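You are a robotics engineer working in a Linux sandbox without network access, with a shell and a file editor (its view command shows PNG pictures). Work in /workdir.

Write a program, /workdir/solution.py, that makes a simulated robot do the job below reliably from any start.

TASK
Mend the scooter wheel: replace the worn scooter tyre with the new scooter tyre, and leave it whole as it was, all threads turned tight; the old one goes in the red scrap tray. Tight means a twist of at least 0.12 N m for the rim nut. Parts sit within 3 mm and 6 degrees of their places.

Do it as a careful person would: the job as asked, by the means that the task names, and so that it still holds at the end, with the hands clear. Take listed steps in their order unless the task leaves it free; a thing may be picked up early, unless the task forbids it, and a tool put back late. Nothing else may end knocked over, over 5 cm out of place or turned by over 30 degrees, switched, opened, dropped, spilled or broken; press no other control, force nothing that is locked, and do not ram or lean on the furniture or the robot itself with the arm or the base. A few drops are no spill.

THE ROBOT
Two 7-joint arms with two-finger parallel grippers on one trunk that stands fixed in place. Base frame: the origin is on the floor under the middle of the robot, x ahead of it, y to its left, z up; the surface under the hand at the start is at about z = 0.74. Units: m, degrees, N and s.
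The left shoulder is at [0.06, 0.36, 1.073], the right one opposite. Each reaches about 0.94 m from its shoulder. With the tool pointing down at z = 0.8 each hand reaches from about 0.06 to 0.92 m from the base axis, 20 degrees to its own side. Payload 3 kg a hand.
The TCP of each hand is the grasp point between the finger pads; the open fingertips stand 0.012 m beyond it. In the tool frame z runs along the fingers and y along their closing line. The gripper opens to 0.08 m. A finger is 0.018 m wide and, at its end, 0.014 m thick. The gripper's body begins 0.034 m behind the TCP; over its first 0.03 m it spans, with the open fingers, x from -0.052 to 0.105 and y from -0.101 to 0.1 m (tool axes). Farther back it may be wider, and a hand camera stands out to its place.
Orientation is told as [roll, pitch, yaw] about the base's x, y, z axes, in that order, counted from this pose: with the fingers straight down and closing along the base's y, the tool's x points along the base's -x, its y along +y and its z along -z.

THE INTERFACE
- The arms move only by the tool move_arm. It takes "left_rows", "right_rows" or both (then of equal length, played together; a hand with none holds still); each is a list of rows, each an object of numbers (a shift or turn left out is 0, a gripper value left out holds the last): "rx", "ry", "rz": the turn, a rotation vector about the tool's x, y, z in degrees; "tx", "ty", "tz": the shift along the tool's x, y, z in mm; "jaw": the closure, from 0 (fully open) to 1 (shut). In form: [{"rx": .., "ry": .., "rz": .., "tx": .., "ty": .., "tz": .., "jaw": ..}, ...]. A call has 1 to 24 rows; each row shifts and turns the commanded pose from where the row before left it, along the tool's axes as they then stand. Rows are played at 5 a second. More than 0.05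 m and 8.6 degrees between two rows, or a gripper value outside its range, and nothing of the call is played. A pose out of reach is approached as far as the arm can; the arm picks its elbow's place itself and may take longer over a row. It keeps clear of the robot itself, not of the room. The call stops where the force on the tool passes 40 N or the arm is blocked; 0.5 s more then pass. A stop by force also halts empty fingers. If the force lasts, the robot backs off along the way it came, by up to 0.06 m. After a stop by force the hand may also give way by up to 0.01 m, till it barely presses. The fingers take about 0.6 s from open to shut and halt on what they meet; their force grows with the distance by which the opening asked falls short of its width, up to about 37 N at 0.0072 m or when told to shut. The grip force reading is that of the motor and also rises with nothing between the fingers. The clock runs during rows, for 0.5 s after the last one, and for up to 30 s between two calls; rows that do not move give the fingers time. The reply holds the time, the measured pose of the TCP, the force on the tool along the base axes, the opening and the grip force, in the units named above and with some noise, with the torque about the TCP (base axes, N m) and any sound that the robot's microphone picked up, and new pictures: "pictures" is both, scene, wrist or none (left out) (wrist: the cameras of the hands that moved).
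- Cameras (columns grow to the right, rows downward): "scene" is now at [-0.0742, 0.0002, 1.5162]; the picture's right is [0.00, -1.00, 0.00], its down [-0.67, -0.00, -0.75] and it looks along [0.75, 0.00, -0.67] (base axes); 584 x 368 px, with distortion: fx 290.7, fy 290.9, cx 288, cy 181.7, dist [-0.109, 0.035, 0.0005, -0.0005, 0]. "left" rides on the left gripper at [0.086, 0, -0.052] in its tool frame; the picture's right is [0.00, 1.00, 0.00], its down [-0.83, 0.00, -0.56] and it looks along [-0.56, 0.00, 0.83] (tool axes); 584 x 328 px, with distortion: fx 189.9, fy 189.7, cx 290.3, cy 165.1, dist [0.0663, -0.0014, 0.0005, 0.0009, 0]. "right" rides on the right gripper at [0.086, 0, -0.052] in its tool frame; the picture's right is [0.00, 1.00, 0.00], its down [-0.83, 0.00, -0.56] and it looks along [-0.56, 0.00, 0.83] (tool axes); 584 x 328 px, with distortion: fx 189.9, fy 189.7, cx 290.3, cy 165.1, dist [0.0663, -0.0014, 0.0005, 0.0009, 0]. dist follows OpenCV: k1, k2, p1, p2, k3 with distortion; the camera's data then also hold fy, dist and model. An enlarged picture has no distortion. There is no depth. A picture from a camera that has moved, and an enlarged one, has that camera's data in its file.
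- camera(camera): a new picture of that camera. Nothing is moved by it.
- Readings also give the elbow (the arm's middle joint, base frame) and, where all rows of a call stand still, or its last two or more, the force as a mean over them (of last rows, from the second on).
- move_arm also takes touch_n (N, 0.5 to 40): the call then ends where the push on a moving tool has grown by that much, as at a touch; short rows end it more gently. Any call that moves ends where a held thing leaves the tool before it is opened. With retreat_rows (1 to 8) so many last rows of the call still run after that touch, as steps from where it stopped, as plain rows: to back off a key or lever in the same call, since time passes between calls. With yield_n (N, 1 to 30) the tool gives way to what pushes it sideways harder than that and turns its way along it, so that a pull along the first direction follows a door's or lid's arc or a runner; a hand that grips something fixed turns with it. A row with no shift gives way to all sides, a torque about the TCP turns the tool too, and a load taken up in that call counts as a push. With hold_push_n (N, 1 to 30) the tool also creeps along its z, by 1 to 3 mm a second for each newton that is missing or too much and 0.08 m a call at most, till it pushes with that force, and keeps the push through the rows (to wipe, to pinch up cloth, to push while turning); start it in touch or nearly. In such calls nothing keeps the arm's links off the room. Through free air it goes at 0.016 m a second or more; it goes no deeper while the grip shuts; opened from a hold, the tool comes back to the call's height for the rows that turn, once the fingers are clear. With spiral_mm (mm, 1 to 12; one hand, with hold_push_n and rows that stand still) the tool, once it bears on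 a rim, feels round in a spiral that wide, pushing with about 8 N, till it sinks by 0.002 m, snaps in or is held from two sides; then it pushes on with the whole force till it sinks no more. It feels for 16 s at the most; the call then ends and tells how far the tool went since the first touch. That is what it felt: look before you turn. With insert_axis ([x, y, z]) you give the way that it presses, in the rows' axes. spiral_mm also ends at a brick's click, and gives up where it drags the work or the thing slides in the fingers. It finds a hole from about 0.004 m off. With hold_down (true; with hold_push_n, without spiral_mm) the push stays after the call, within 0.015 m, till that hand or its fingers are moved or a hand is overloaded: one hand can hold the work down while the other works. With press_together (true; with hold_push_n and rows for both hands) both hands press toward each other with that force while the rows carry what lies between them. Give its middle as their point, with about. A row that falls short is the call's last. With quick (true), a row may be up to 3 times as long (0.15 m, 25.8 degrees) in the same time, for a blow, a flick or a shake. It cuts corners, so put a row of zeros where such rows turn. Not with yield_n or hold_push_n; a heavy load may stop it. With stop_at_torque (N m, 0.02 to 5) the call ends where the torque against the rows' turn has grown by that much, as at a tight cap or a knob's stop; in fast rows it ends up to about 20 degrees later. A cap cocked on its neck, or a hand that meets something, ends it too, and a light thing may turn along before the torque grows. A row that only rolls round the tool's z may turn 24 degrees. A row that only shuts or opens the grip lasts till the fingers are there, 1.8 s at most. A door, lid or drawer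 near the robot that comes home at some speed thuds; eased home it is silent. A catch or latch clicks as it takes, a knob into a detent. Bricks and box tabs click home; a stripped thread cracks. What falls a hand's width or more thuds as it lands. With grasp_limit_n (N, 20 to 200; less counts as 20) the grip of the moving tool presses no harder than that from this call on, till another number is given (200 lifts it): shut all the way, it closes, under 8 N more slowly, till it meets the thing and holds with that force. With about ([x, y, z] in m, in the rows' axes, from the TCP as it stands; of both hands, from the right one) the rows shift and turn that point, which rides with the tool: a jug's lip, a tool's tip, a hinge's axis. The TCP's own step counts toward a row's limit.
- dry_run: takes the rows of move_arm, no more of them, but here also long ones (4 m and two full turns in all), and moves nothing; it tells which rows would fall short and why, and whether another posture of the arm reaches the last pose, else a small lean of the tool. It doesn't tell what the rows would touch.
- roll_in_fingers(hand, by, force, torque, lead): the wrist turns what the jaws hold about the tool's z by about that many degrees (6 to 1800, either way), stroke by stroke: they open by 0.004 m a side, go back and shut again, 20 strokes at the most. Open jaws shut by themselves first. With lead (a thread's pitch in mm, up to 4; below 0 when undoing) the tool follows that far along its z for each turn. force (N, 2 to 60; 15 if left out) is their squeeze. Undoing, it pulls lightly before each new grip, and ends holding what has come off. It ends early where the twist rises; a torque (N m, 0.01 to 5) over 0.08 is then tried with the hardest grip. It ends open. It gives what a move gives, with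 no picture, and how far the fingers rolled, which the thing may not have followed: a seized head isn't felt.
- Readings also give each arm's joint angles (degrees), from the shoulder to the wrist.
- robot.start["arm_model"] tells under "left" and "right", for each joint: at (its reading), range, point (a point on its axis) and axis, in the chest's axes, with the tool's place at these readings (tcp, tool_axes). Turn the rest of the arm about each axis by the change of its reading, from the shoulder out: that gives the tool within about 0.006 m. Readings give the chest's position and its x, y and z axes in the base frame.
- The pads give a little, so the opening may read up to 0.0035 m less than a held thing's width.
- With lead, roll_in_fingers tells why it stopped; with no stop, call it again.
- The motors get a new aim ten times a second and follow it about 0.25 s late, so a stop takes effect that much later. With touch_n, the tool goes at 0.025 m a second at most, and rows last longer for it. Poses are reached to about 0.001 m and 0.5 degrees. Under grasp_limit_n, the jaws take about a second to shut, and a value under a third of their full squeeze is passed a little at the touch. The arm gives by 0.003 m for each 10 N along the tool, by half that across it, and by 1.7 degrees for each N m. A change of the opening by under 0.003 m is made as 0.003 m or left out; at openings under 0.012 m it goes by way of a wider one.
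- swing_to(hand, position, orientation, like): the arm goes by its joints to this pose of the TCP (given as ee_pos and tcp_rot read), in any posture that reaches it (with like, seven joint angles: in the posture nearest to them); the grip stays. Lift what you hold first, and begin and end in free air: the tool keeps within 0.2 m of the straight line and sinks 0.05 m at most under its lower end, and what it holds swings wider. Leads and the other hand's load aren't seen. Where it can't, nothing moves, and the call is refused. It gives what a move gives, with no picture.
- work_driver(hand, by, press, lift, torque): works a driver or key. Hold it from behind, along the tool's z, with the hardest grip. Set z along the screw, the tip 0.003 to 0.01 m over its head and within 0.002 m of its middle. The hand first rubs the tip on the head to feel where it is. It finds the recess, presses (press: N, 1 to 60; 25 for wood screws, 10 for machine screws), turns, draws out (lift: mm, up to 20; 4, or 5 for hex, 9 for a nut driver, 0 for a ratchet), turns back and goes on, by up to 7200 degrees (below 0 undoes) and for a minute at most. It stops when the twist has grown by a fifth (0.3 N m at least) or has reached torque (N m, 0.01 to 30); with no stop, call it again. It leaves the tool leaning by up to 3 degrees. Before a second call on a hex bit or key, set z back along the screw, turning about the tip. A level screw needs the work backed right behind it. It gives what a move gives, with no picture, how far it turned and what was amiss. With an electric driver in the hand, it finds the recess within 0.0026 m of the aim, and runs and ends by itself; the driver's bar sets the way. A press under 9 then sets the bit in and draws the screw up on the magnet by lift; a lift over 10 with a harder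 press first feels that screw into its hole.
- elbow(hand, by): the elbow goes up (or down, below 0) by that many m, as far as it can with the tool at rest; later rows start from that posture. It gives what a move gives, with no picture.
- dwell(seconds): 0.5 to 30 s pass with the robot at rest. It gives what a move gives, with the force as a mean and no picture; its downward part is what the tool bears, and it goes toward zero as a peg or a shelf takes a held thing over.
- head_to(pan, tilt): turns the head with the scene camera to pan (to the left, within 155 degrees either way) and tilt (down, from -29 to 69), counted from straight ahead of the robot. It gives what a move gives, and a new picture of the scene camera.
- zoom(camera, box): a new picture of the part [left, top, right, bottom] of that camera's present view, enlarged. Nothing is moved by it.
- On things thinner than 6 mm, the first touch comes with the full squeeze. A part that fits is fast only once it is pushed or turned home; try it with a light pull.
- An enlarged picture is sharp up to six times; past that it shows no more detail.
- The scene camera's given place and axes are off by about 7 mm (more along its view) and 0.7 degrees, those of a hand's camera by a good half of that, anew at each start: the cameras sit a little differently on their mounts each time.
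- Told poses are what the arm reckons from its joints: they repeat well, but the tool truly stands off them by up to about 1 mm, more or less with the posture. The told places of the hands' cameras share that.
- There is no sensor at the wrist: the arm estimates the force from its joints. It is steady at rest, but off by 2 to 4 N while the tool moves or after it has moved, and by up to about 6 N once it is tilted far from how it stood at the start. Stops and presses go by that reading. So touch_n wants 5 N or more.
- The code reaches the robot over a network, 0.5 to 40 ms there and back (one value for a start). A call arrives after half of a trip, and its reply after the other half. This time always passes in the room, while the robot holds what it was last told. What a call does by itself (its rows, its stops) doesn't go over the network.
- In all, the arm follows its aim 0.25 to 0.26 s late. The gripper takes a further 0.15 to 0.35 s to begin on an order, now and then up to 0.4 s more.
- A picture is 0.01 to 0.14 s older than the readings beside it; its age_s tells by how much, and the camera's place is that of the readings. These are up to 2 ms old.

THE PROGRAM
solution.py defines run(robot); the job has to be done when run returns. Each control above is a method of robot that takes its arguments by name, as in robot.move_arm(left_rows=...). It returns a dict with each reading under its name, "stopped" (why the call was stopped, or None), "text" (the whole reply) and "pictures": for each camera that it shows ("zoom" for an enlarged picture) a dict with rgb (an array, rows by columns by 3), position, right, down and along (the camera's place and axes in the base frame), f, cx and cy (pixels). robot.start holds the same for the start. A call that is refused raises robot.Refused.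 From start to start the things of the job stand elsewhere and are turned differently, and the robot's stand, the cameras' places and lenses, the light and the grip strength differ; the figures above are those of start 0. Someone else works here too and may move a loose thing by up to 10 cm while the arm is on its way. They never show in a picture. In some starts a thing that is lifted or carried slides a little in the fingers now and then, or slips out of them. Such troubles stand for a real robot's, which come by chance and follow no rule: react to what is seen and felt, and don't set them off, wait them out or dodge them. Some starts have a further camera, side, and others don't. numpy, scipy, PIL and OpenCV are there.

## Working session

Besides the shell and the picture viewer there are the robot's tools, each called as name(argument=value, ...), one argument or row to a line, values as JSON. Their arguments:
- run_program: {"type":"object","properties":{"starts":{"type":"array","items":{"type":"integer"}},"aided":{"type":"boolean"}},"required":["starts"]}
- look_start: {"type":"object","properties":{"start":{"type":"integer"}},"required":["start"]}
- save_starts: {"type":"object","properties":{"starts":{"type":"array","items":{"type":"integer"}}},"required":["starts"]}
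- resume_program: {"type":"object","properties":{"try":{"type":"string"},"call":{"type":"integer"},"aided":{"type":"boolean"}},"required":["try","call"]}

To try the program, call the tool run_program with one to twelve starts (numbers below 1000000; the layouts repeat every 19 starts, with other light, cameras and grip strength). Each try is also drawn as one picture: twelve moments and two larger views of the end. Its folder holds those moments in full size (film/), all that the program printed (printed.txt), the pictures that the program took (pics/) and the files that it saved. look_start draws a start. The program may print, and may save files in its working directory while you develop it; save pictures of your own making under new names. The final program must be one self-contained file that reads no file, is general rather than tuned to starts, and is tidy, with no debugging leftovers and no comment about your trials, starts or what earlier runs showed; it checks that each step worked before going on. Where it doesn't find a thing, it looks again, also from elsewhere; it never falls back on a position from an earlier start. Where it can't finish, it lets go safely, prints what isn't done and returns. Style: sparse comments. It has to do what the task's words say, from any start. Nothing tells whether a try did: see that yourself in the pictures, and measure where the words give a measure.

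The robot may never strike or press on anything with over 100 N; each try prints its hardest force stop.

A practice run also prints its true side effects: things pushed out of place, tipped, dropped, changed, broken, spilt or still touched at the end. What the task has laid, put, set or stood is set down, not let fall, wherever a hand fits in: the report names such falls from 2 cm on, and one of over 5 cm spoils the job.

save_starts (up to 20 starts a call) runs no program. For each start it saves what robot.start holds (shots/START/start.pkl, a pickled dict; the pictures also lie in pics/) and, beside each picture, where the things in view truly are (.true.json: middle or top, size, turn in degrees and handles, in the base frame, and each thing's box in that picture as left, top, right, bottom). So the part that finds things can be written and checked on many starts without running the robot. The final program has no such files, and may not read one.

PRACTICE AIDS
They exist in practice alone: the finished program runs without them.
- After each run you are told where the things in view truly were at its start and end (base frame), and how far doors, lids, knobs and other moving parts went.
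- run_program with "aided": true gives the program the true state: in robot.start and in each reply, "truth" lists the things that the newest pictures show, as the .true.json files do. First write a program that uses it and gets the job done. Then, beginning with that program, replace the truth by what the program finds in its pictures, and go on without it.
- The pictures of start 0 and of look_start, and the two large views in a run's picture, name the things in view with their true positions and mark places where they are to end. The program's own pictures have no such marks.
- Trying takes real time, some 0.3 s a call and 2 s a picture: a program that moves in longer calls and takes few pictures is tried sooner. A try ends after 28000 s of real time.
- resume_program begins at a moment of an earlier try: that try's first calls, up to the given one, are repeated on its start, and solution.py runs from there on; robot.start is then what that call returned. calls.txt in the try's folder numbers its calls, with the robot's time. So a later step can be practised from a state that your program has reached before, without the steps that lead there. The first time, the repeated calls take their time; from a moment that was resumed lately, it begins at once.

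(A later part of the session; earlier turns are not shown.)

```bash
cd /workdir && ls . src dev runs | head -150 && cat src/a_core.py
```

```text
.:
dev
mont.py
pics
runs
shots
solution.py
src
start0

dev:
e1.py
e10.py
e11.py
e12.py
e2.py
e3.py
e4.py
e5.py
e6.py
e7.py
e8.py
e9.py
lib.py
logwrap.py
m1.py
m2.py
mock.py
mount0.npy
mounts.pkl
show.py
t1.py
t2.py
t3.py
t4.py
t5.py
v0.py
xcore.py

runs:
002_start14
003_start0
004_start0
005_start0
006_start0
007_start0
008_start0
009_start0
010_start1
010_start10
010_start11
010_start12
010_start2
010_start3
010_start4
010_start5
010_start6
010_start7
010_start8
010_start9
011_start11
011_start20
011_start21
011_start22
011_start23
011_start24
011_start25
011_start26
011_start27
011_start28
011_start29
011_start30
012_start0
013_start0
013_start3
013_start5
014_start0
014_start1
014_start13
014_start14
014_start2
014_start3
014_start4
014_start5
014_start6
014_start7
014_start8
014_start9
015_start0

src:
a_core.py
b_shapes.py
c_vision.py
"""Mend the scooter wheel: trim, nuts, rim half and worn tyre come off, then all goes back on with the new tyre.

Poses are 4 x 4 matrices in the base frame (m, degrees). A part's frame is at the middle of its foot, z up its axis.
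"""
import itertools

import cv2
import numpy as np
from numpy.linalg import inv, norm
from scipy.optimize import least_squares
from scipy.spatial.transform import Rotation

TABLE = 0.74
X, Y, Z = np.eye(3)
DOWN = np.diag([-1.0, 1.0, -1.0, 1.0])


class Failed(Exception):
    """A step cannot be done."""


class Mishap(Exception):
    """A part left the fingers or the hand met something; the step is tried again."""


# ---------------------------------------------------------------- geometry

def shift(offset):
    offset = np.asarray(offset, float)
    pose = np.tile(np.eye(4), offset.shape[:-1] + (1, 1))
    pose[..., :3, 3] = offset
    return pose


def spin(vector):
    pose = shift(np.zeros(np.shape(vector)))
    pose[..., :3, :3] = Rotation.from_rotvec(vector, degrees=True).as_matrix()
    return pose


def raised(pose, height):
    return shift(Z * height) @ pose


def apply(pose, points):
    return points @ np.swapaxes(pose[..., :3, :3], -1, -2) + pose[..., None, :3, 3]


def unit(vector):
    return vector / np.maximum(norm(vector, axis=-1, keepdims=True), 1e-12)


def wrap(angle, period=360.0):
    return (angle + period / 2) % period - period / 2


def heading(vector):
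    return np.degrees(np.arctan2(vector[1], vector[0]))


def tilt(pose):
    return np.degrees(np.arccos(np.clip(pose[2, 2], -1, 1)))


def apart(a, b):
    return norm(a[:3, 3] - b[:3, 3])


def grid(*axes):
    return np.stack(np.meshgrid(*axes, indexing='ij'), -1).reshape(-1, len(axes)).astype(float)


# ---------------------------------------------------------------- arms

def finger_points(width, side):
    sections = [(0.012, 0.014), (0.004, 0.014), (-0.005, 0.015), (-0.014, 0.019), (-0.024, 0.023), (-0.034, 0.027)]
    return np.vstack([grid([-0.009, 0, 0.009], side * (width / 2 + np.linspace(0, thick, 3)), [z])
                      for z, thick in sections])


HAND_BODY = np.vstack([grid(np.linspace(-0.02, 0.02, 5), np.linspace(-0.09, 0.09, 19), [-0.034]),
                       grid([-0.028, 0, 0.028], np.linspace(-0.102, 0.102, 13), [-0.044]),
                       grid([-0.033, 0.033], np.linspace(-0.104, 0.104, 9), [-0.07, -0.1]),
                       grid([0.07, 0.088, 0.106], [-0.022, 0, 0.022], [-0.036, -0.065]),
                       grid([-0.052, 0.052], [-0.03, 0, 0.03], [-0.064, -0.11, -0.16])])


def hand_points(width):
    return np.vstack([finger_points(width, -1), finger_points(width, 1), HAND_BODY])


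def closure(width):
    return float(np.clip(1 - width / 0.08, 0, 1))


class Link:
    """The robot, its newest readings and what it has heard."""

    def __init__(self, robot):
        self.robot, self.state, self.heard = robot, dict(robot.start), ''

    def call(self, control, **arguments):
        reply = getattr(self.robot, control)(**arguments)
        self.state.update(reply)
        self.heard += ' '.join(line for line in reply['text'].splitlines() if line.startswith('heard'))
        return reply


class Arm:
    def __init__(self, link, name):
        self.link, self.name = link, name
        self.side = 1 if name == 'left' else -1
        self.shoulder = np.array([0.06, 0.36 * self.side, 1.073])
        self.rest = shift([0.36, 0.56 * self.side, 1.08]) @ DOWN
        self.part = None
        self.hold = None

    def reading(self, name):
        return np.array(self.link.state[f'{self.name}_{name}'], float)

    @property
    def pose(self):
        pose = shift(self.reading('ee_pos'))
        pose[:3, :3] = Rotation.from_euler('xyz', self.reading('tcp_rot'), degrees=True).as_matrix()
        return pose @ DOWN

    @property
    def width(self):
        return float(self.reading('width'))

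    def mid_yaw(self, pose):
        return heading(pose[:3, 3] - self.shoulder) - 45 * self.side

    def split(self, pose):
        """Position, lean and yaw of a tool pose, the yaw counted within the wrist's range."""
        axis = np.cross(-Z, pose[:3, 2])
        lean = unit(axis) * np.degrees(np.arctan2(norm(axis), -pose[2, 2]))
        yaw = heading((spin(-lean) @ pose @ DOWN)[:3, 0])
        return np.r_[pose[:3, 3], lean, self.mid_yaw(pose) + wrap(yaw - self.mid_yaw(pose))]

    def twist(self, pose):
        """How far the last joint is from the middle of its range."""
        return abs(self.split(pose)[6] - self.mid_yaw(pose))

    def spare(self, pose):
        """How much farther the arm could stretch."""
        along = pose[..., :3, 2]
        wrist = pose[..., :3, 3] - 0.207 * along - self.shoulder
        axial = (wrist * along).sum(-1)
        return 0.7193 - np.hypot(axial, norm(wrist - axial[..., None] * along, axis=-1) - 0.088)

    def rows(self, start, goal, step, turn=8.0):
        a, b = self.split(start), self.split(goal)
        change = b - a
        count = int(max(norm(change[:3]) / step, (norm(change[3:6]) + abs(change[6])) / turn)) + 1
        way = [shift(q[:3]) @ spin(q[3:6]) @ spin(Z * q[6]) @ DOWN for q in np.linspace(a, b, count + 1)]
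        steps = [inv(before) @ after for before, after in zip(way, way[1:])]
        values = [np.r_[1000 * s[:3, 3], Rotation.from_matrix(s[:3, :3]).as_rotvec(degrees=True)] for s in steps]
        return [dict(zip(('tx', 'ty', 'tz', 'rx', 'ry', 'rz'), map(float, v))) for v in values]

    def play(self, rows, **options):
        """Plays rows; True where a touch that was asked for ended them."""
        for first in range(0, len(rows), 24):
            stopped = self.link.call('move_arm', **{f'{self.name}_rows': rows[first:first + 24]}, **options)['stopped']
            if stopped and ('left the tool' in stopped or not {'touch_n', 'hold_push_n'} & set(options)):
                raise Mishap(stopped)
            if stopped:
                return True
        return False

    def move(self, goal, step=0.04, opening=None, **options):
        rows = self.rows(self.pose, goal, step)
        if opening is not None:
            rows[0]['jaw'] = closure(opening)
        return self.play(rows, **options)

    def jaws(self, width, force=200):
        self.play([{'jaw': closure(width)}], grasp_limit_n=force)
        return self.width
```

```bash
cd /workdir && cat src/b_shapes.py src/c_vision.py
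```

```text
# ---------------------------------------------------------------- shapes (mm)

def ring(radius, z, count, bulge=0.0, centre=(0, 0)):
    """Edge samples (place, direction, bulge); with a bulge, the edge is the outline of a tube that thick."""
    angle = np.linspace(0, 2 * np.pi, count, endpoint=False)
    cos, sin, one = np.cos(angle), np.sin(angle), np.ones(count)
    return np.c_[centre[0] + radius * cos, centre[1] + radius * sin, z * one, -sin, cos, 0 * one, bulge * one]


def line(start, end, count, bulge=0.0):
    places = np.linspace(start, end, count + 2)[1:-1]
    return np.c_[places, np.tile(np.r_[unit(np.subtract(end, start)), bulge], (count, 1))]


def flanks(radius, low, high, count):
    return np.vstack([line(Z * low, Z * high, count, side * radius) for side in (-1, 1)])


def corners(radius, z, sides, first=0.0):
    return apply(spin(Z * first), ring(radius, z, sides)[:, :3])


def polygon(points, count):
    return np.vstack([line(a, b, count) for a, b in zip(points, np.roll(points, 1, 0))])


class Shape:
    """A body turned from a profile of (radius, height) points, and the edges that pictures show of it."""
    CELL, PAD = 0.00025, 0.03

    def __init__(self, profile, *edges, period=0):
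        profile = np.array(profile) / 1000
        self.radius, self.height = profile.max(0)
        self.period = period
        self.middle = shift(Z * self.height / 2)
        self.skin = np.vstack([ring(r, z, 8 + int(400 * r))[:, :3] for r, z in profile])
        size = np.array([self.height + 2 * self.PAD, self.radius + self.PAD]) / self.CELL
        solid = np.zeros(size.astype(int), np.uint8)
        cv2.fillPoly(solid, [np.round((profile + [0, self.PAD]) / self.CELL).astype(np.int32)], 1)
        self.field = self.CELL * (cv2.distanceTransform(1 - solid, cv2.DIST_L2, 5)
                                  - cv2.distanceTransform(solid, cv2.DIST_L2, 5))
        if edges:
            edges = np.vstack(edges)
            self.places, self.directions, self.bulges = edges[:, :3] / 1000, edges[:, 3:6], edges[:, 6:] / 1000
            self.shown = self.sight_table()

    def gap(self, points):
        """Signed distance from the body, up to PAD, of points in its frame."""
        rows, columns = self.field.shape
        row = np.clip((points[..., 2] + self.PAD) / self.CELL + 0.5, 0, rows - 1)
        column = np.minimum(np.hypot(points[..., 0], points[..., 1]) / self.CELL + 0.5, columns - 1)
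        return self.field[row.astype(int), column.astype(int)]

    def sight_table(self):
        polar, azimuth = np.radians(grid(np.arange(2.5, 180, 5), np.arange(-175, 180, 10))).T
        sight = np.c_[np.sin(polar) * np.cos(azimuth), np.sin(polar) * np.sin(azimuth), np.cos(polar)][:, None]
        places = self.places + self.bulges * unit(np.cross(self.directions, sight))
        shown = True
        for distance in np.geomspace(0.001, 2 * self.radius + self.height, 28):
            shown = shown & (self.gap(places + distance * sight) > -0.0006)
        return shown.reshape(36, 36, -1)

    def edges(self, eyes, stride=1):
        """Places, directions and visibility of the edges, for eyes given in the body's frame."""
        index = np.arange(0, len(self.places), stride)
        sight = unit(eyes[..., None, :] - self.places[index])
        places = self.places[index] + self.bulges[index] * unit(np.cross(self.directions[index], sight))
        polar = (np.arccos(sight[..., 2]) * 35.999 / np.pi).astype(int)
        azimuth = (18 + np.arctan2(sight[..., 1], sight[..., 0]) * 17.999 / np.pi).astype(int)
        return places, self.directions[index], self.shown[polar, azimuth, index]


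STUDS = np.array([[24, 24], [24, -24], [-24, -24], [-24, 24]])
HEXAGON = [corners(8.66, z, 6) for z in (2, 21.3)]

TRIM = Shape([(54, 0), (57, 0), (50, 25.3), (47, 28), (17, 28), (17, 42), (15, 44), (0, 44), (0, 25), (6.3, 25),
              (6.3, 17), (9.5, 17), (9.5, 25), (47, 24)],
             ring(41.9, 28, 48), ring(36, 28, 48), ring(47, 28, 24), ring(50, 25.3, 24), ring(57, 0, 48),
             ring(15, 44, 16), ring(17, 42, 16), flanks(17, 28, 42, 3),
             ring(54, 0, 36), ring(9.5, 17, 16), ring(6.3, 17, 16))
RIM = Shape([(43.3, 0), (47.3, 0), (49, 12), (63, 12), (63, 16), (15, 16), (15, 28), (6.5, 28), (6.5, 12), (43.3, 12)],
            ring(63, 15, 60), ring(63, 12, 40), ring(15, 27, 20), ring(7.5, 27.5, 12), ring(6.5, 12, 12),
            ring(47.3, 0.3, 28), ring(43.3, 0.3, 28),
            *[ring(4.7, z, 12, centre=stud) for stud in STUDS for z in (12, 16)], period=90)
NUT = Shape([(4.2, 0), (9.5, 0), (9.5, 1.8), (8, 2.5), (8, 21.5), (4.2, 21.5)],
            ring(9.5, 1.2, 28), ring(4.25, 21.8, 16), ring(4.25, 0, 16), polygon(HEXAGON[1], 4),
            *[line(a, b, 5) for a, b in zip(*HEXAGON)], period=60)
TYRE = Shape([(50, 2), (56, 0), (79, 0), (92, 6), (99, 20), (99, 30), (92, 44), (79, 50), (56, 50), (50, 48)],
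             ring(49.5, 47.5, 60), ring(49.5, 3, 40), ring(75.2, 26.8, 80, bulge=25), ring(66.7, 50, 30))
HUB = Shape([(0, 0), (63, 0), (63, 30), (48, 30), (48, 53), (6, 53), (6, 112), (4.5, 114), (0, 114)])
STUD = Shape([(0, 0), (4, 0), (4, 100), (0, 100)])
TRAY = Shape([(0, 0), (120, 0), (120, 4), (0, 4)],
             *[polygon(corners(half * np.sqrt(2), 28, 4, 45), 20) for half in (120, 115)], period=90)


# ---------------------------------------------------------------- pictures

class View:
    """A picture with its camera, and how far each pixel is from an edge of each direction."""
    BINS = 12

    def __init__(self, picture, mount):
        self.rgb = picture['rgb']
        self.size = np.array(self.rgb.shape[1::-1])
        self.focal = np.array([picture['f'], picture.get('fy', picture['f'])])
        self.centre = np.array([picture['cx'], picture['cy']])
        self.lens = np.array(picture.get('dist', np.zeros(5)), float)
        self.told = shift(picture['position'])
        axes = np.column_stack([picture[name] for name in ('right', 'down', 'along')])
        self.told[:3, :3] = Rotation.from_matrix(axes).as_matrix()
        self.pose = self.told @ mount
        self.covered = np.zeros(self.rgb.shape[:2], np.uint8)
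        self.find_edges()

    def find_edges(self):
        self.image = cv2.GaussianBlur(self.rgb.astype(np.float32), (0, 0), 1.0)
        dx, dy = (cv2.Sobel(self.image, cv2.CV_32F, *order, scale=1 / 8) for order in ((1, 0), (0, 1)))
        grain = np.percentile(np.hypot(dx, dy), 30)
        self.faint = np.maximum(0.012 * (cv2.GaussianBlur(self.image, (0, 0), 8) + 30), float(min(3.5 * grain, 3)))
        dx, dy = dx / self.faint, dy / self.faint
        channel = (dx ** 2 + dy ** 2).argmax(2)[..., None]
        dx, dy = (np.take_along_axis(d, channel, 2)[..., 0] for d in (dx, dy))
        edge = cv2.Canny(np.int16(100 * dx), np.int16(100 * dy), 100, 180, L2gradient=True) > 0
        direction = np.arctan2(dx, -dy) * self.BINS / np.pi
        self.distance = np.stack([
            cv2.distanceTransform(np.uint8(~edge | (abs(wrap(direction - k, self.BINS)) > 1.2)), cv2.DIST_L2, 3)
            for k in range(self.BINS)]).clip(0, 1000)

    def pixels(self, local):
        flat = local[..., :2] / np.maximum(local[..., 2:], 1e-3)
        if self.lens.any():
            square = np.minimum((flat ** 2).sum(-1, keepdims=True), 4)
            flat = flat * (1 + square * (self.lens[0] + square * self.lens[1]))
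        return flat * self.focal + self.centre

    def project(self, points):
        return self.pixels(apply(inv(self.pose), points))

    def inside(self, pixels, border=2):
        return ((pixels >= border) & (pixels < self.size - 1 - border)).all(-1)

    def on_level(self, pixels, z):
        """Where the rays through pixels reach the height z."""
        flat = (np.array(pixels, float).reshape(-1, 1, 2) - self.centre) / self.focal
        flat = cv2.undistortPoints(flat, np.eye(3), self.lens)[:, 0]
        rays = np.c_[flat, np.ones(len(flat))] @ self.pose[:3, :3].T
        return self.pose[:3, 3] + rays * ((z - self.pose[2, 3]) / np.minimum(rays[:, 2], -1e-3))[:, None]

    def cover(self, points):
        cv2.fillConvexPoly(self.covered, cv2.convexHull(self.project(points).astype(np.int32)), 1)

    def trace(self, places, directions, local):
        """Pixels, picture directions and depths of edge samples whose frame is at local in the camera's."""
        points = apply(local, places)
        pixels = self.pixels(points)
        ahead = self.pixels(points + 1e-4 * directions @ np.swapaxes(local[..., :3, :3], -1, -2))
        return pixels, ahead - pixels, points[..., 2]

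    def match(self, shape, poses, slack, stride=1):
        """For each pose, how many edge samples the picture bears out, and how many it should."""
        local = inv(self.pose) @ poses
        places, directions, shown = shape.edges(inv(local)[..., :3, 3], stride)
        pixels, along, depth = self.trace(places, directions, local)
        column, row = np.moveaxis(np.clip(pixels + 0.5, 0, self.size - 1).astype(int), -1, 0)
        k = np.round(np.arctan2(along[..., 1], along[..., 0]) * self.BINS / np.pi).astype(int)
        reach = np.maximum(slack * self.focal[0] / np.maximum(depth, 0.03), 2.2)
        hit, clutter = (np.maximum(1 - (self.distance[(k + turn) % self.BINS, row, column] / reach) ** 2, 0)
                        for turn in (0, self.BINS // 2))
        inside = self.inside(pixels)
        seen = shown & inside & (self.covered[row, column] == 0)
        return (seen * hit * (1 - 0.3 * clutter)).sum(-1), seen.sum(-1) + 0.5 * (shown & ~inside).sum(-1)

    def snap(self, shape, pose, slack):
        """Pairs edge samples with the picture's edges near them: (places, pixels, normals)."""
        local = inv(self.pose) @ pose
        places, directions, shown = shape.edges(inv(local)[:3, 3])
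        pixels, along, depth = self.trace(places, directions, local)
        normals = unit(along[:, ::-1] * [-1, 1])
        reach = np.clip(slack * self.focal[0] / np.median(depth), 2.0, 12.0)
        offsets = np.arange(-reach - 1, reach + 1.1, 0.25)
        comb = (pixels[:, None] + offsets[:, None] * normals[:, None]).astype(np.float32)
        profile = cv2.remap(self.image, comb, None, cv2.INTER_CUBIC, borderMode=cv2.BORDER_REPLICATE)
        column, row = np.clip(pixels + 0.5, 0, self.size - 1).astype(int).T
        slope = (abs(profile[:, 6:] - profile[:, :-6]) / self.faint[row, column, None]).max(2) / 1.5
        inner, offsets = slope[:, 1:-1], offsets[4:-4]
        peak = (inner >= slope[:, :-2]) & (inner >= slope[:, 2:]) & (inner > 1)
        choice = (peak * np.sqrt(inner) * np.exp(-(offsets / reach) ** 2)).argmax(1)
        good = shown & peak.any(1) & self.inside(pixels, 4) & (self.covered[row, column] == 0)
        return places[good], (pixels + offsets[choice, None] * normals)[good], normals[good]

    def misses(self, pairs, local):
        places, pixels, normals = pairs
        return ((self.pixels(apply(local, places)) - pixels) * normals).sum(1)


def nudge(change):
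    """The small motion given as (x, y, z in mm, turn about x, y, z in degrees)."""
    return shift(change[..., :3] / 1000) @ spin(change[..., 3:])


def score(shape, views, poses, slack=0.0007, stride=1):
    poses = np.reshape(poses, (-1, 4, 4))
    sums = [sum(np.array(view.match(shape, batch, slack, stride)) for view in views)
            for batch in np.array_split(poses, len(poses) // 1000 + 1)]
    hits, expected = np.concatenate(sums, 1)
    return hits / np.maximum(expected, 0.3 * len(views) * len(shape.places) / stride)


def polish(shape, views, frame, offset, spread):
    """Moves the frame, within its spread, till the edges of the shape at frame @ offset lie on the pictures'."""
    change = np.zeros(6)
    for slack in (0.0012, 0.0006):
        pairs = [view.snap(shape, frame @ nudge(change * spread) @ offset, slack) for view in views]

        def misses(x):
            pose = frame @ nudge(x * spread) @ offset
            return np.concatenate([view.misses(p, inv(view.pose) @ pose) for view, p in zip(views, pairs)] + [x])

        change = least_squares(misses, change, loss='cauchy', max_nfev=20).x
    return frame @ nudge(change * spread)


def search(shape, views, frames, spread, offset=np.eye(4), keep=24):
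    """The best (score, pose) of the shape at frame @ offset, for frames near the given ones."""
    random, spread = np.random.default_rng(0), np.array(spread, float)
    frames, scale = np.reshape(frames, (-1, 4, 4)), 1.0
    for _ in range(7):
        if len(frames) <= keep:
            copies = np.repeat(frames, 30 * keep // len(frames), 0)
            frames = np.concatenate([frames, copies @ nudge(random.normal(size=(len(copies), 6)) * spread * scale)])
            scale *= 0.65
        slack = max(0.0015 * scale * spread[:3].max(), 0.0007)
        scores = score(shape, views, frames @ offset, slack, 3 if len(frames) > 5000 else 1)
        frames = frames[np.argsort(-scores)[:keep]]
    pose = polish(shape, views, frames[0], offset, spread) @ offset
    return score(shape, views, pose)[0], pose


def calibrate(views, frame, offset, spread, mount_spread):
    """Fits a camera's mount, and the frame within its spread, to views of the trim at frame @ offset."""
    scale, change = np.r_[mount_spread, spread], np.zeros(12)
    poses = [search(TRIM, [view], frame, (7, 7, 4, 0, 0, 0), offset)[1] for view in views]
    for slack in (0.001, 0.001, 0.0006):
        pairs = [view.snap(TRIM, pose, slack) for view, pose in zip(views, poses)]

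        def misses(x):
            mount, pose = nudge((x * scale)[:6]), frame @ nudge((x * scale)[6:]) @ offset
            return np.concatenate([v.misses(p, inv(v.told @ mount) @ pose) for v, p in zip(views, pairs)] + [2 * x])

        change = least_squares(misses, change, loss='soft_l1').x
        mount, moved = nudge((change * scale)[:6]), frame @ nudge((change * scale)[6:])
        poses = [moved @ offset] * len(views)
        for view in views:
            view.pose = view.told @ mount
    return score(TRIM, views, poses[0])[0], mount, moved
```

```bash
cd /workdir && cat dev/e11.py; cat dev/lib.py; cat dev/logwrap.py; cat dev/show.py
```

```text
import pickle, time
np.set_printoptions(precision=4, suppress=True, linewidth=200)
class Dev:
    def __init__(s, link): s.link=link; s.n=0
    def pic(s, arm, tag, at=None, rad=0.05):
        cam = arm.name if arm else 'scene'
        if at is None: r=s.link.call('camera',camera=cam); p=dict(r['pictures'][cam])
        else:
            p0=s.link.robot.start['pictures'][cam]
            C=np.eye(4); C[:3,:3]=np.column_stack([p0['right'],p0['down'],p0['along']]); C[:3,3]=p0['position']
            if arm:
                C=arm.pose@inv(arm.pose0)@C
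            q=apply(inv(C),np.array(at)+rad*np.vstack([C[:3,:2].T,-C[:3,:2].T])); q=q[:,:2]/q[:,2:]; q=q*(1+p0['dist'][0]*(q**2).sum(1,keepdims=True))*p0['f']+[p0['cx'],p0['cy']]
            H,W=p0['rgb'].shape[:2]
            box=[int(v) for v in np.r_[np.maximum(q.min(0),0),np.minimum(q.max(0),[W,H])]]
            r=s.link.call('zoom',camera=cam,box=box); p=dict(r['pictures']['zoom']); p['box']=box
        p['cam']=cam; p['truth']=r.get('truth'); p['t']=s.link.state['time_s']
        if arm: p['pose']=arm.pose; p['width']=arm.width
        p['rgb']=cv2.imencode('.png',p['rgb'])[1]
        pickle.dump(p,open('%03d_%s.pkl'%(s.n,tag),'wb')); s.n+=1
        return p['truth']
    def show(s, arm, tag, goal=None):
        t=s.link.state; h=arm.name
        print(tag,'t',t['time_s'],'p',t[h+'_ee_pos'],'r',t[h+'_tcp_rot'],'F',t[h+'_force'],'Tz',t[h+'_wrist_torque'][2],'w',t[h+'_width'],t[h+'_grip_force'],'' if goal is None else 'err %s'%((arm.pose-goal)[:3,3]*1000).round(1),s.link.heard); s.link.heard=''
def near(truth,name,p):
    c=[t for t in truth if t['name']==name]
    return min(c,key=lambda t:norm(np.array(t['centre'])-p)) if c else None
def T(x,y,z,yaw=0,lean=0): return shift([x,y,z])@spin(Z*yaw)@DOWN@spin(Y*lean)
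def run(robot):
    link=Link(robot); d=Dev(link); L,R=Arm(link,'left'),Arm(link,'right'); L.pose0=L.pose; R.pose0=R.pose
    tr={t['name']:t for t in robot.start['truth']}
    W=np.array(tr['worn scooter tyre']['centre'][:2]); N=np.array(tr['new scooter tyre']['centre'][:2]); TR=np.array(tr['red scrap tray']['top'][:2])
    A,B=(L,R) if W[1]>0 else (R,L); s=A.side; cur=[A,None]
    print('W',W,'N',N); LEAN=32 if W[0]>0.77 else 18
    cand=grid(np.arange(W[0]-0.19,0.9,0.005),np.arange(W[1]-0.6,W[1]+0.55,0.005)); taken=[]
    def spot(r,gap,side):
        ok=(cand[:,0]>W[0]-0.19+max(r+0.01,0.05))&(norm(cand-W,axis=1)>max(0.115+r,0.15))&(norm(cand-N,axis=1)>0.1+r+gap)&(norm(np.maximum(abs(cand-TR)-0.12,0),axis=1)>r+gap)&(norm(cand-A.shoulder[:2],axis=1)<0.79)
        for q,rq in taken: ok&=norm(cand-q,axis=1)>r+rq+0.028
        c=norm(cand-W,axis=1)+2*np.maximum(0,W[0]-0.07-cand[:,0])+9*~ok-0.05*side*np.sign(cand[:,1]-W[1])
        q=cand[c.argmin()]; taken.append((q,r)); return q
    RS=spot(0.062,0.012,-s); NS=[spot(0.01,0.025,0) for k in range(4)]; TS=spot(0.058,0.012,0); print(NS,RS,TS)
    def travel(a,g,z,opening=None,step=0.04):
        p=a.pose
        if p[2,3]<z-0.003:
            m=raised(p,min(0.01,z-p[2,3])); a.play(a.rows(p,m,0.006)+a.rows(m,raised(p,z-p[2,3]),0.02))
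        a.move(raised(g,z-g[2,3]),step,opening)
    def descend(a,g,hs=(0.025,0.014)):
        for h in hs: a.move(raised(g,h),0.02 if h==hs[0] else 0.005)
        return a.move(g,0.005,touch_n=8)
    def inhand(a,name,tag,rad):
        p=a.pose; t=near(d.pic(a,tag,p[:3,3]+[0,0,-0.012],rad),name,p[:3,3])
        print('  INHAND',tag,t and ((apply(inv(p),np.array([t['centre']]))[0]*1000).round(1),t['tilt'],round(wrap(t['yaw']-a.split(p)[6]),1)),a.width); return t
    def find(a,name,xy,z,yaw,tag,rad,opening,zc):
        for k in range(4):
            travel(a,T(*xy,z,yaw),max(z,0.89),opening); a.move(T(*xy,z,yaw),0.03)
            t=near(d.pic(a,tag,[*xy,zc],rad),name,[*xy,zc])
            if t and norm(np.array(t['centre'][:2])-xy)<0.006: return t
            t=near([q for q in d.pic(a,tag+'_wide') if 'centre' in q and (name!='rim nut' or q['centre'][2]<0.8 and all(norm(q['centre'][:2]-n)>0.006 for n in NS))],name,[*xy,zc]); print('MOVED',name,xy,t)
            xy=np.array(t['centre'][:2])
    def setdown(a,name,xy,z,yaw,tag,rad,opening,high):
        inhand(a,name,tag+'_lift',rad)
        g=T(*xy,z,yaw); travel(a,g,high,step=0.025); a.move(raised(g,0.01),0.02)
        inhand(a,name,tag+'_low',rad)
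        a.move(raised(g,-0.005),0.0015,touch_n=5); d.show(a,'set '+tag,g); a.jaws(opening)
        a.move(raised(g,0.01),0.005); a.move(raised(g,0.05),0.02); print('  PARKED',near(d.pic(a,tag+'_parked',[*xy,0.755],rad),name,[*xy,0.75]))
    def insert(a,name,g,z0,hs,tag,rad,high):
        travel(a,g,high,step=0.025); t=inhand(a,name,tag+'_over',rad)
        for h in hs: a.move(raised(g,h),0.005)
        d.show(a,'above '+tag,raised(g,hs[-1]))
        a.move(raised(g,-0.003),0.002,touch_n=7); d.show(a,'insert '+tag,g)
        if a.pose[2,3]-g[2,3]>z0:
            a.play([{}]*3,hold_push_n=8,spiral_mm=4); print(link.state['text'][-300:]); d.show(a,'SPIRAL '+tag,g)
            a.move(raised(a.pose,g[2,3]-a.pose[2,3]-0.001),0.002,touch_n=7); d.show(a,'insert '+tag,g)
        inhand(a,name,tag+'_in',rad)
    def radial(xy,a,phase=None):
        y=heading(W-xy); ys=np.arange(-180,180,60 if phase is not None else 5)+(phase or 0)
        ys=[v for v in ys if a.twist(T(*xy,0.8,v))<148]
        def clear(v):
            P=apply(T(*xy,0.764,v),hand_points(0.03)); return min(0.012,np.maximum(norm(P[:,:2]-W,axis=1)-0.1,P[:,2]-0.82).min())-1e-5*abs(v-a.split(a.pose)[6])
        return max(ys,key=clear)
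    try:
        B.move(B.rest); A.move(A.rest); d.pic(None,'scene'); d.pic(None,'scenez',[0.75,0,0.76],0.42); d.pic(None,'scenew',[*W,0.82],0.13)
        for a in (B,A):
            u=unit(W-a.shoulder[:2]); back=max(0,norm(W-a.shoulder[:2])-0.77); xy=W-u*back; h=heading(u)
            a.move(T(*(xy-0.04*u),0.99,h)); d.pic(a,'cal_high',[*W,0.85],0.08)
            for y in ((50,-60,-170) if a is A else (0,)):
                a.move(T(*xy,0.905,h+y*a.side)); d.pic(a,'cal',[*W,0.85],0.07)
            if a is B: a.move(a.rest)
        cur[1]='wheel trim'
        g=T(*W,0.8725); A.move(raised(g,0.03),opening=0.06); descend(A,g); A.jaws(0); d.show(A,'trim grip',g)
        A.move(raised(g,0.012),0.002); d.show(A,'pop'); A.move(raised(g,0.032),0.01)
        setdown(A,'wheel trim',TS,0.7825,radial(TS,A),'trim',0.07,0.06,0.905)
        studs=[W+0.024*np.array(k) for k in ((1,1),(1,-1),(-1,-1),(-1,1))]; op=closure(0.022); y0=-180 if s>0 else -60; felt=[]
        for k,S in enumerate(studs):
            cur[1]='rim nut'
            g=T(*S,0.849,y0); travel(A,g,0.885,0.022); d.pic(A,'nuts_on',[*W,0.835],0.06); descend(A,g); d.show(A,'at nut',g)
            for i in range(9):
                A.play([dict(jaw=1.0)]+[dict(rz=-24.0)]*10+[{},dict(jaw=op),dict(tz=-0.83)]+[dict(rz=24.0)]*10,grasp_limit_n=25)
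                if i in (3,7,8): print('  undo',i,near(d.pic(A,'undo',[*S,0.84],0.025),'rim nut',[*S,0.84]))
            A.play([dict(jaw=1.0)]+[dict(rz=-24.0)]*5,grasp_limit_n=200); d.show(A,'undone',g)
            if A.move(raised(A.pose,0.012),0.003,touch_n=8): d.show(A,'STILL ON'); return
            A.move(raised(A.pose,0.018),0.01)
            setdown(A,'rim nut',NS[k],0.7645,radial(NS[k],A),'nut',0.025,0.03,0.886)
        cur[1]='outer rim half'
        g=T(*W,0.8378); travel(A,g,0.89,0.042); d.pic(A,'rim_on',[*W,0.825],0.075); descend(A,g); A.jaws(0); d.show(A,'rim grip',g)
        A.move(raised(A.pose,0.02),0.003); d.show(A,'rim up',g); A.move(raised(g,0.055),0.01); ry=radial(RS,A)
        setdown(A,'outer rim half',RS,0.7698,ry,'rim',0.075,0.05,0.893)
        if A is L: travel(A,A.rest,0.95); A.move(A.rest)
        cur[:]=R,'worn scooter tyre'
        h=heading(W-R.shoulder[:2]); g=T(*W,0.8215,180+min(h,18),LEAN); print('spare',R.spare(g),g[:3,2])
        travel(R,g,0.90,0.056); d.pic(R,'worn_on',[*W,0.81],0.11); descend(R,g,(0.045,0.02)); d.show(R,'in bore',g); R.play([dict(jaw=0.0),{},{}]); d.show(R,'spread',g)
        R.move(raised(R.pose,0.025),0.004); d.show(R,'tyre up',g); R.move(raised(g,0.095),0.01); inhand(R,'worn scooter tyre','worn_lift',0.07)
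        TR=np.array(([t['top'] for t in d.pic(None,'tray',[*TR,0.75],0.25) if t['name']=='red scrap tray']+[TR])[0][:2])
        g=T(*TR,0.7955,180+heading(TR-R.shoulder[:2]),LEAN); travel(R,g,0.917,step=0.025); R.move(raised(g,0.035),0.02); inhand(R,'worn scooter tyre','worn_low',0.07); d.pic(R,'worn_low_wide'); d.pic(None,'tray2',[*TR,0.75],0.25)
        R.move(raised(g,-0.006),0.002,touch_n=10); d.show(R,'in tray',g); R.jaws(0.056); R.move(raised(g,0.02),0.005); R.move(raised(g,0.12),0.02); print(near(d.pic(R,'worn_tray',[*TR,0.77],0.13),'worn scooter tyre',[*TR,0.77])); R.move(R.rest)
        cur[:]=L,'new scooter tyre'
        N=np.array(near(d.pic(None,'scene_mid',[0.75,0,0.76],0.42),'new scooter tyre',[*N,0.76])['centre'][:2])
        for k in range(3):
            g=T(*N,0.7915,-175+heading(N-L.shoulder[:2]),20); travel(L,g,0.89,0.056); L.move(raised(g,0.05),0.02)
            t=near(d.pic(L,'new',[*N,0.78],0.11),'new scooter tyre',[*N,0.76]); N2=np.array(t['centre'][:2])
            if norm(N2-N)<0.003: break
            print('MOVED tyre',N,N2); N=N2
        descend(L,g); L.play([dict(jaw=0.0),{},{}]); d.show(L,'spread',g); L.move(raised(g,0.02),0.005); inhand(L,'new scooter tyre','new_lift',0.07)
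        h=heading(W-L.shoulder[:2]); g=T(*W,0.8215,-180+max(h,-15),20)
        insert(L,'new scooter tyre',g,0.004,(0.05,0.032,0.025),'new',0.07,0.917); L.jaws(0.056); L.move(raised(L.pose,0.02),0.005); L.move(raised(g,0.08),0.02)
        print('  TYRE',near(d.pic(L,'new_on',[*W,0.81],0.11),'new scooter tyre',[*W,0.8]))
        if A is R: L.move(L.rest)
        cur[:]=A,'outer rim half'
        t=find(A,'outer rim half',RS,0.82,ry,'rim_table',0.075,0.05,0.755); yy=ry+wrap(t['yaw']+90-ry,90)
        g=T(*t['centre'][:2],0.7698,yy); descend(A,g); A.jaws(0); d.show(A,'rim grip',g); A.move(raised(g,0.012),0.004); inhand(A,'outer rim half','rim_lift',0.075)
        g=T(*W,0.8378); insert(A,'outer rim half',g,0.003,(0.04,0.028,0.023),'rim',0.075,0.893); A.jaws(0.042); A.move(raised(g,0.05),0.01)
        print('  RIM',near(d.pic(A,'rim_back',[*W,0.825],0.075),'outer rim half',[*W,0.8]))
        for k,S in enumerate(studs):
            cur[1]='rim nut'
            t=find(A,'rim nut',NS[k],0.81,radial(NS[k],A),'nut_table',0.03,0.03,0.751); xy=np.array(t['centre'][:2])
            g=T(*xy,0.7645,radial(xy,A,(t['yaw']+30)%60)); A.move(raised(g,0.05)); d.pic(A,'nut_table2',[*xy,0.751],0.03); descend(A,g); A.jaws(0); d.show(A,'nut grip',g); A.move(raised(g,0.012),0.004); inhand(A,'rim nut','nut_lift',0.025)
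            g=T(*S,0.8565,y0+240 if s>0 else y0+120); insert(A,'rim nut',g,0.003,(0.018,0.011),'nut',0.025,0.886)
            A.move(raised(A.pose,g[2,3]-A.pose[2,3]-0.0003),0.002)
            for i in range(8):
                n=5 if i==0 and s<0 else 10
                A.play([dict(jaw=1.0)]+[dict(rz=24.0)]*n+[{},dict(jaw=op),dict(tz=0.083*n)]+[dict(rz=-24.0)]*10,grasp_limit_n=25)
                if i in (0,3,7): print('  do',i,near(d.pic(A,'do',[*S,0.84],0.025),'rim nut',[*S,0.84])['foot_top_z'],A.pose[:3,3]-[*S,0])
            done=False
            for i in range(4):
                A.move(T(*S,0.8495,y0+240),0.005); w0=A.jaws(0,30); log=[]
                for j in range(20):
                    A.play([dict(rz=12.0)]); log.append((round((A.width-w0)*1e4),A.reading('wrist_torque')[2].item()))
                    if A.width-w0>0.0005: done=True; break
                print('  fine',w0,log); A.jaws(0.022)
                if done: break
            A.move(raised(A.pose,0.035),0.01); print('  NUT',near(d.pic(A,'nut_done',[*W,0.835],0.06),'rim nut',[*S,0.84]),link.heard)
        cur[1]='wheel trim'
        t=find(A,'wheel trim',TS,0.83,radial(TS,A),'trim_table',0.075,0.06,0.765); xy=np.array(t['centre'][:2])
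        g=T(*xy,0.7825,radial(xy,A)); descend(A,g); A.jaws(0); d.show(A,'trim grip',g); A.move(raised(g,0.012),0.004); inhand(A,'wheel trim','trim_lift',0.07)
        g=T(*W,0.8725); insert(A,'wheel trim',g,0.02,(0.028,0.022),'trim',0.07,0.905)
        for k in range(14):
            A.play([dict(tz=1.2)]); d.show(A,'press',g)
            if A.reading('force')[2]>28: break
        A.jaws(0.06); A.move(raised(g,0.04),0.01); print('  TRIM',near(d.pic(A,'trim_back',[*W,0.85],0.07),'wheel trim',[*W,0.85])); A.move(A.rest); d.pic(None,'scene_end',[0.75,0,0.76],0.42); print('FINISHED',link.state['time_s'])
    except Mishap as e:
        a=cur[0]; print('MISHAP',e,cur[1]); d.show(a,'at'); a.play([{},{},{}]); a.move(raised(a.pose,0.97-a.pose[2,3]),0.02,0.08)
        d.pic(a,'lost_wide'); a.move(a.rest)
        for t in d.pic(None,'lost_scene',[0.75,0,0.76],0.42):
            if t['name']==cur[1]: print(t)
import sys,time,glob,pickle; sys.path.insert(0,'/workdir/dev')
from show import load,mont
for f in ('a_core','b_shapes','c_vision'): exec(compile(open(f'/workdir/src/{f}.py').read(),f,'exec'))
np.set_printoptions(precision=2, suppress=True, linewidth=200)
def mk(f,mount=np.eye(4)):
    p=load(f); v=View(p,mount[p['cam']] if isinstance(mount,dict) else mount); v.pic=p
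    if 'pose' in p:
        for s in (-1,1):
            P=finger_points(p['width'],s)
            for i in range(0,45,9): v.cover(apply(p['pose'],P[i:i+18]))
    return v
def draw(v,items,edges=False):
    im=v.rgb.copy()
    if edges: im[v.distance.min(0)==0]=(0,255,0)
    im[cv2.morphologyEx(v.covered,cv2.MORPH_GRADIENT,np.ones((2,2)))>0]=(0,255,255)
    for sh,pose in items:
        local=inv(v.pose)@pose; P,D,s=sh.edges(inv(local)[:3,3])
        for u in v.pixels(apply(local,P))[s]:
            if abs(u).max()<3000: cv2.circle(im,tuple(int(round(a*8)) for a in u),9,(255,0,255),-1,cv2.LINE_AA,3)
    return im
def tru(p,name,at=None):
    c=[t for t in p['truth'] if t['name']==name]
    return min(c,key=lambda t:norm(np.array(t['centre'])-at)) if at is not None and c else (c+[None])[0]

_run=run
def run(robot):
    import contextlib, traceback
    with open('log.txt','w',buffering=1) as f, contextlib.redirect_stdout(f):
        try: _run(robot)
        except Exception: traceback.print_exc(file=f)
import sys,pickle,cv2,glob,numpy as np
def load(f):
    p=pickle.load(open(f,'rb'))
    if p['rgb'].ndim<3: p['rgb']=cv2.imdecode(p['rgb'],1)
    p['file']=f; return p
def mont(ims,cols,out='/tmp/a.png',sc=1.0,labels=None):
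    ims=[cv2.resize(i,None,fx=sc,fy=sc,interpolation=cv2.INTER_AREA if sc<1 else cv2.INTER_CUBIC) for i in ims]
    h=max(i.shape[0] for i in ims); w=max(i.shape[1] for i in ims); M=np.zeros((h*((len(ims)+cols-1)//cols),w*cols,3),np.uint8)
    for k,i in enumerate(ims):
        if i.ndim==2: i=np.dstack([i]*3)
        i=np.ascontiguousarray(i)
        if labels: cv2.putText(i,labels[k],(3,12),0,0.4,(255,255,0),1)
        M[k//cols*h:k//cols*h+i.shape[0],k%cols*w:k%cols*w+i.shape[1]]=i
    cv2.imwrite(out,M[...,::-1])
if __name__=='__main__':
    fs=sys.argv[3:]; mont([load(f)['rgb'] for f in fs],int(sys.argv[1]),sc=float(sys.argv[2]),labels=[f[-34:-4] for f in fs])
```

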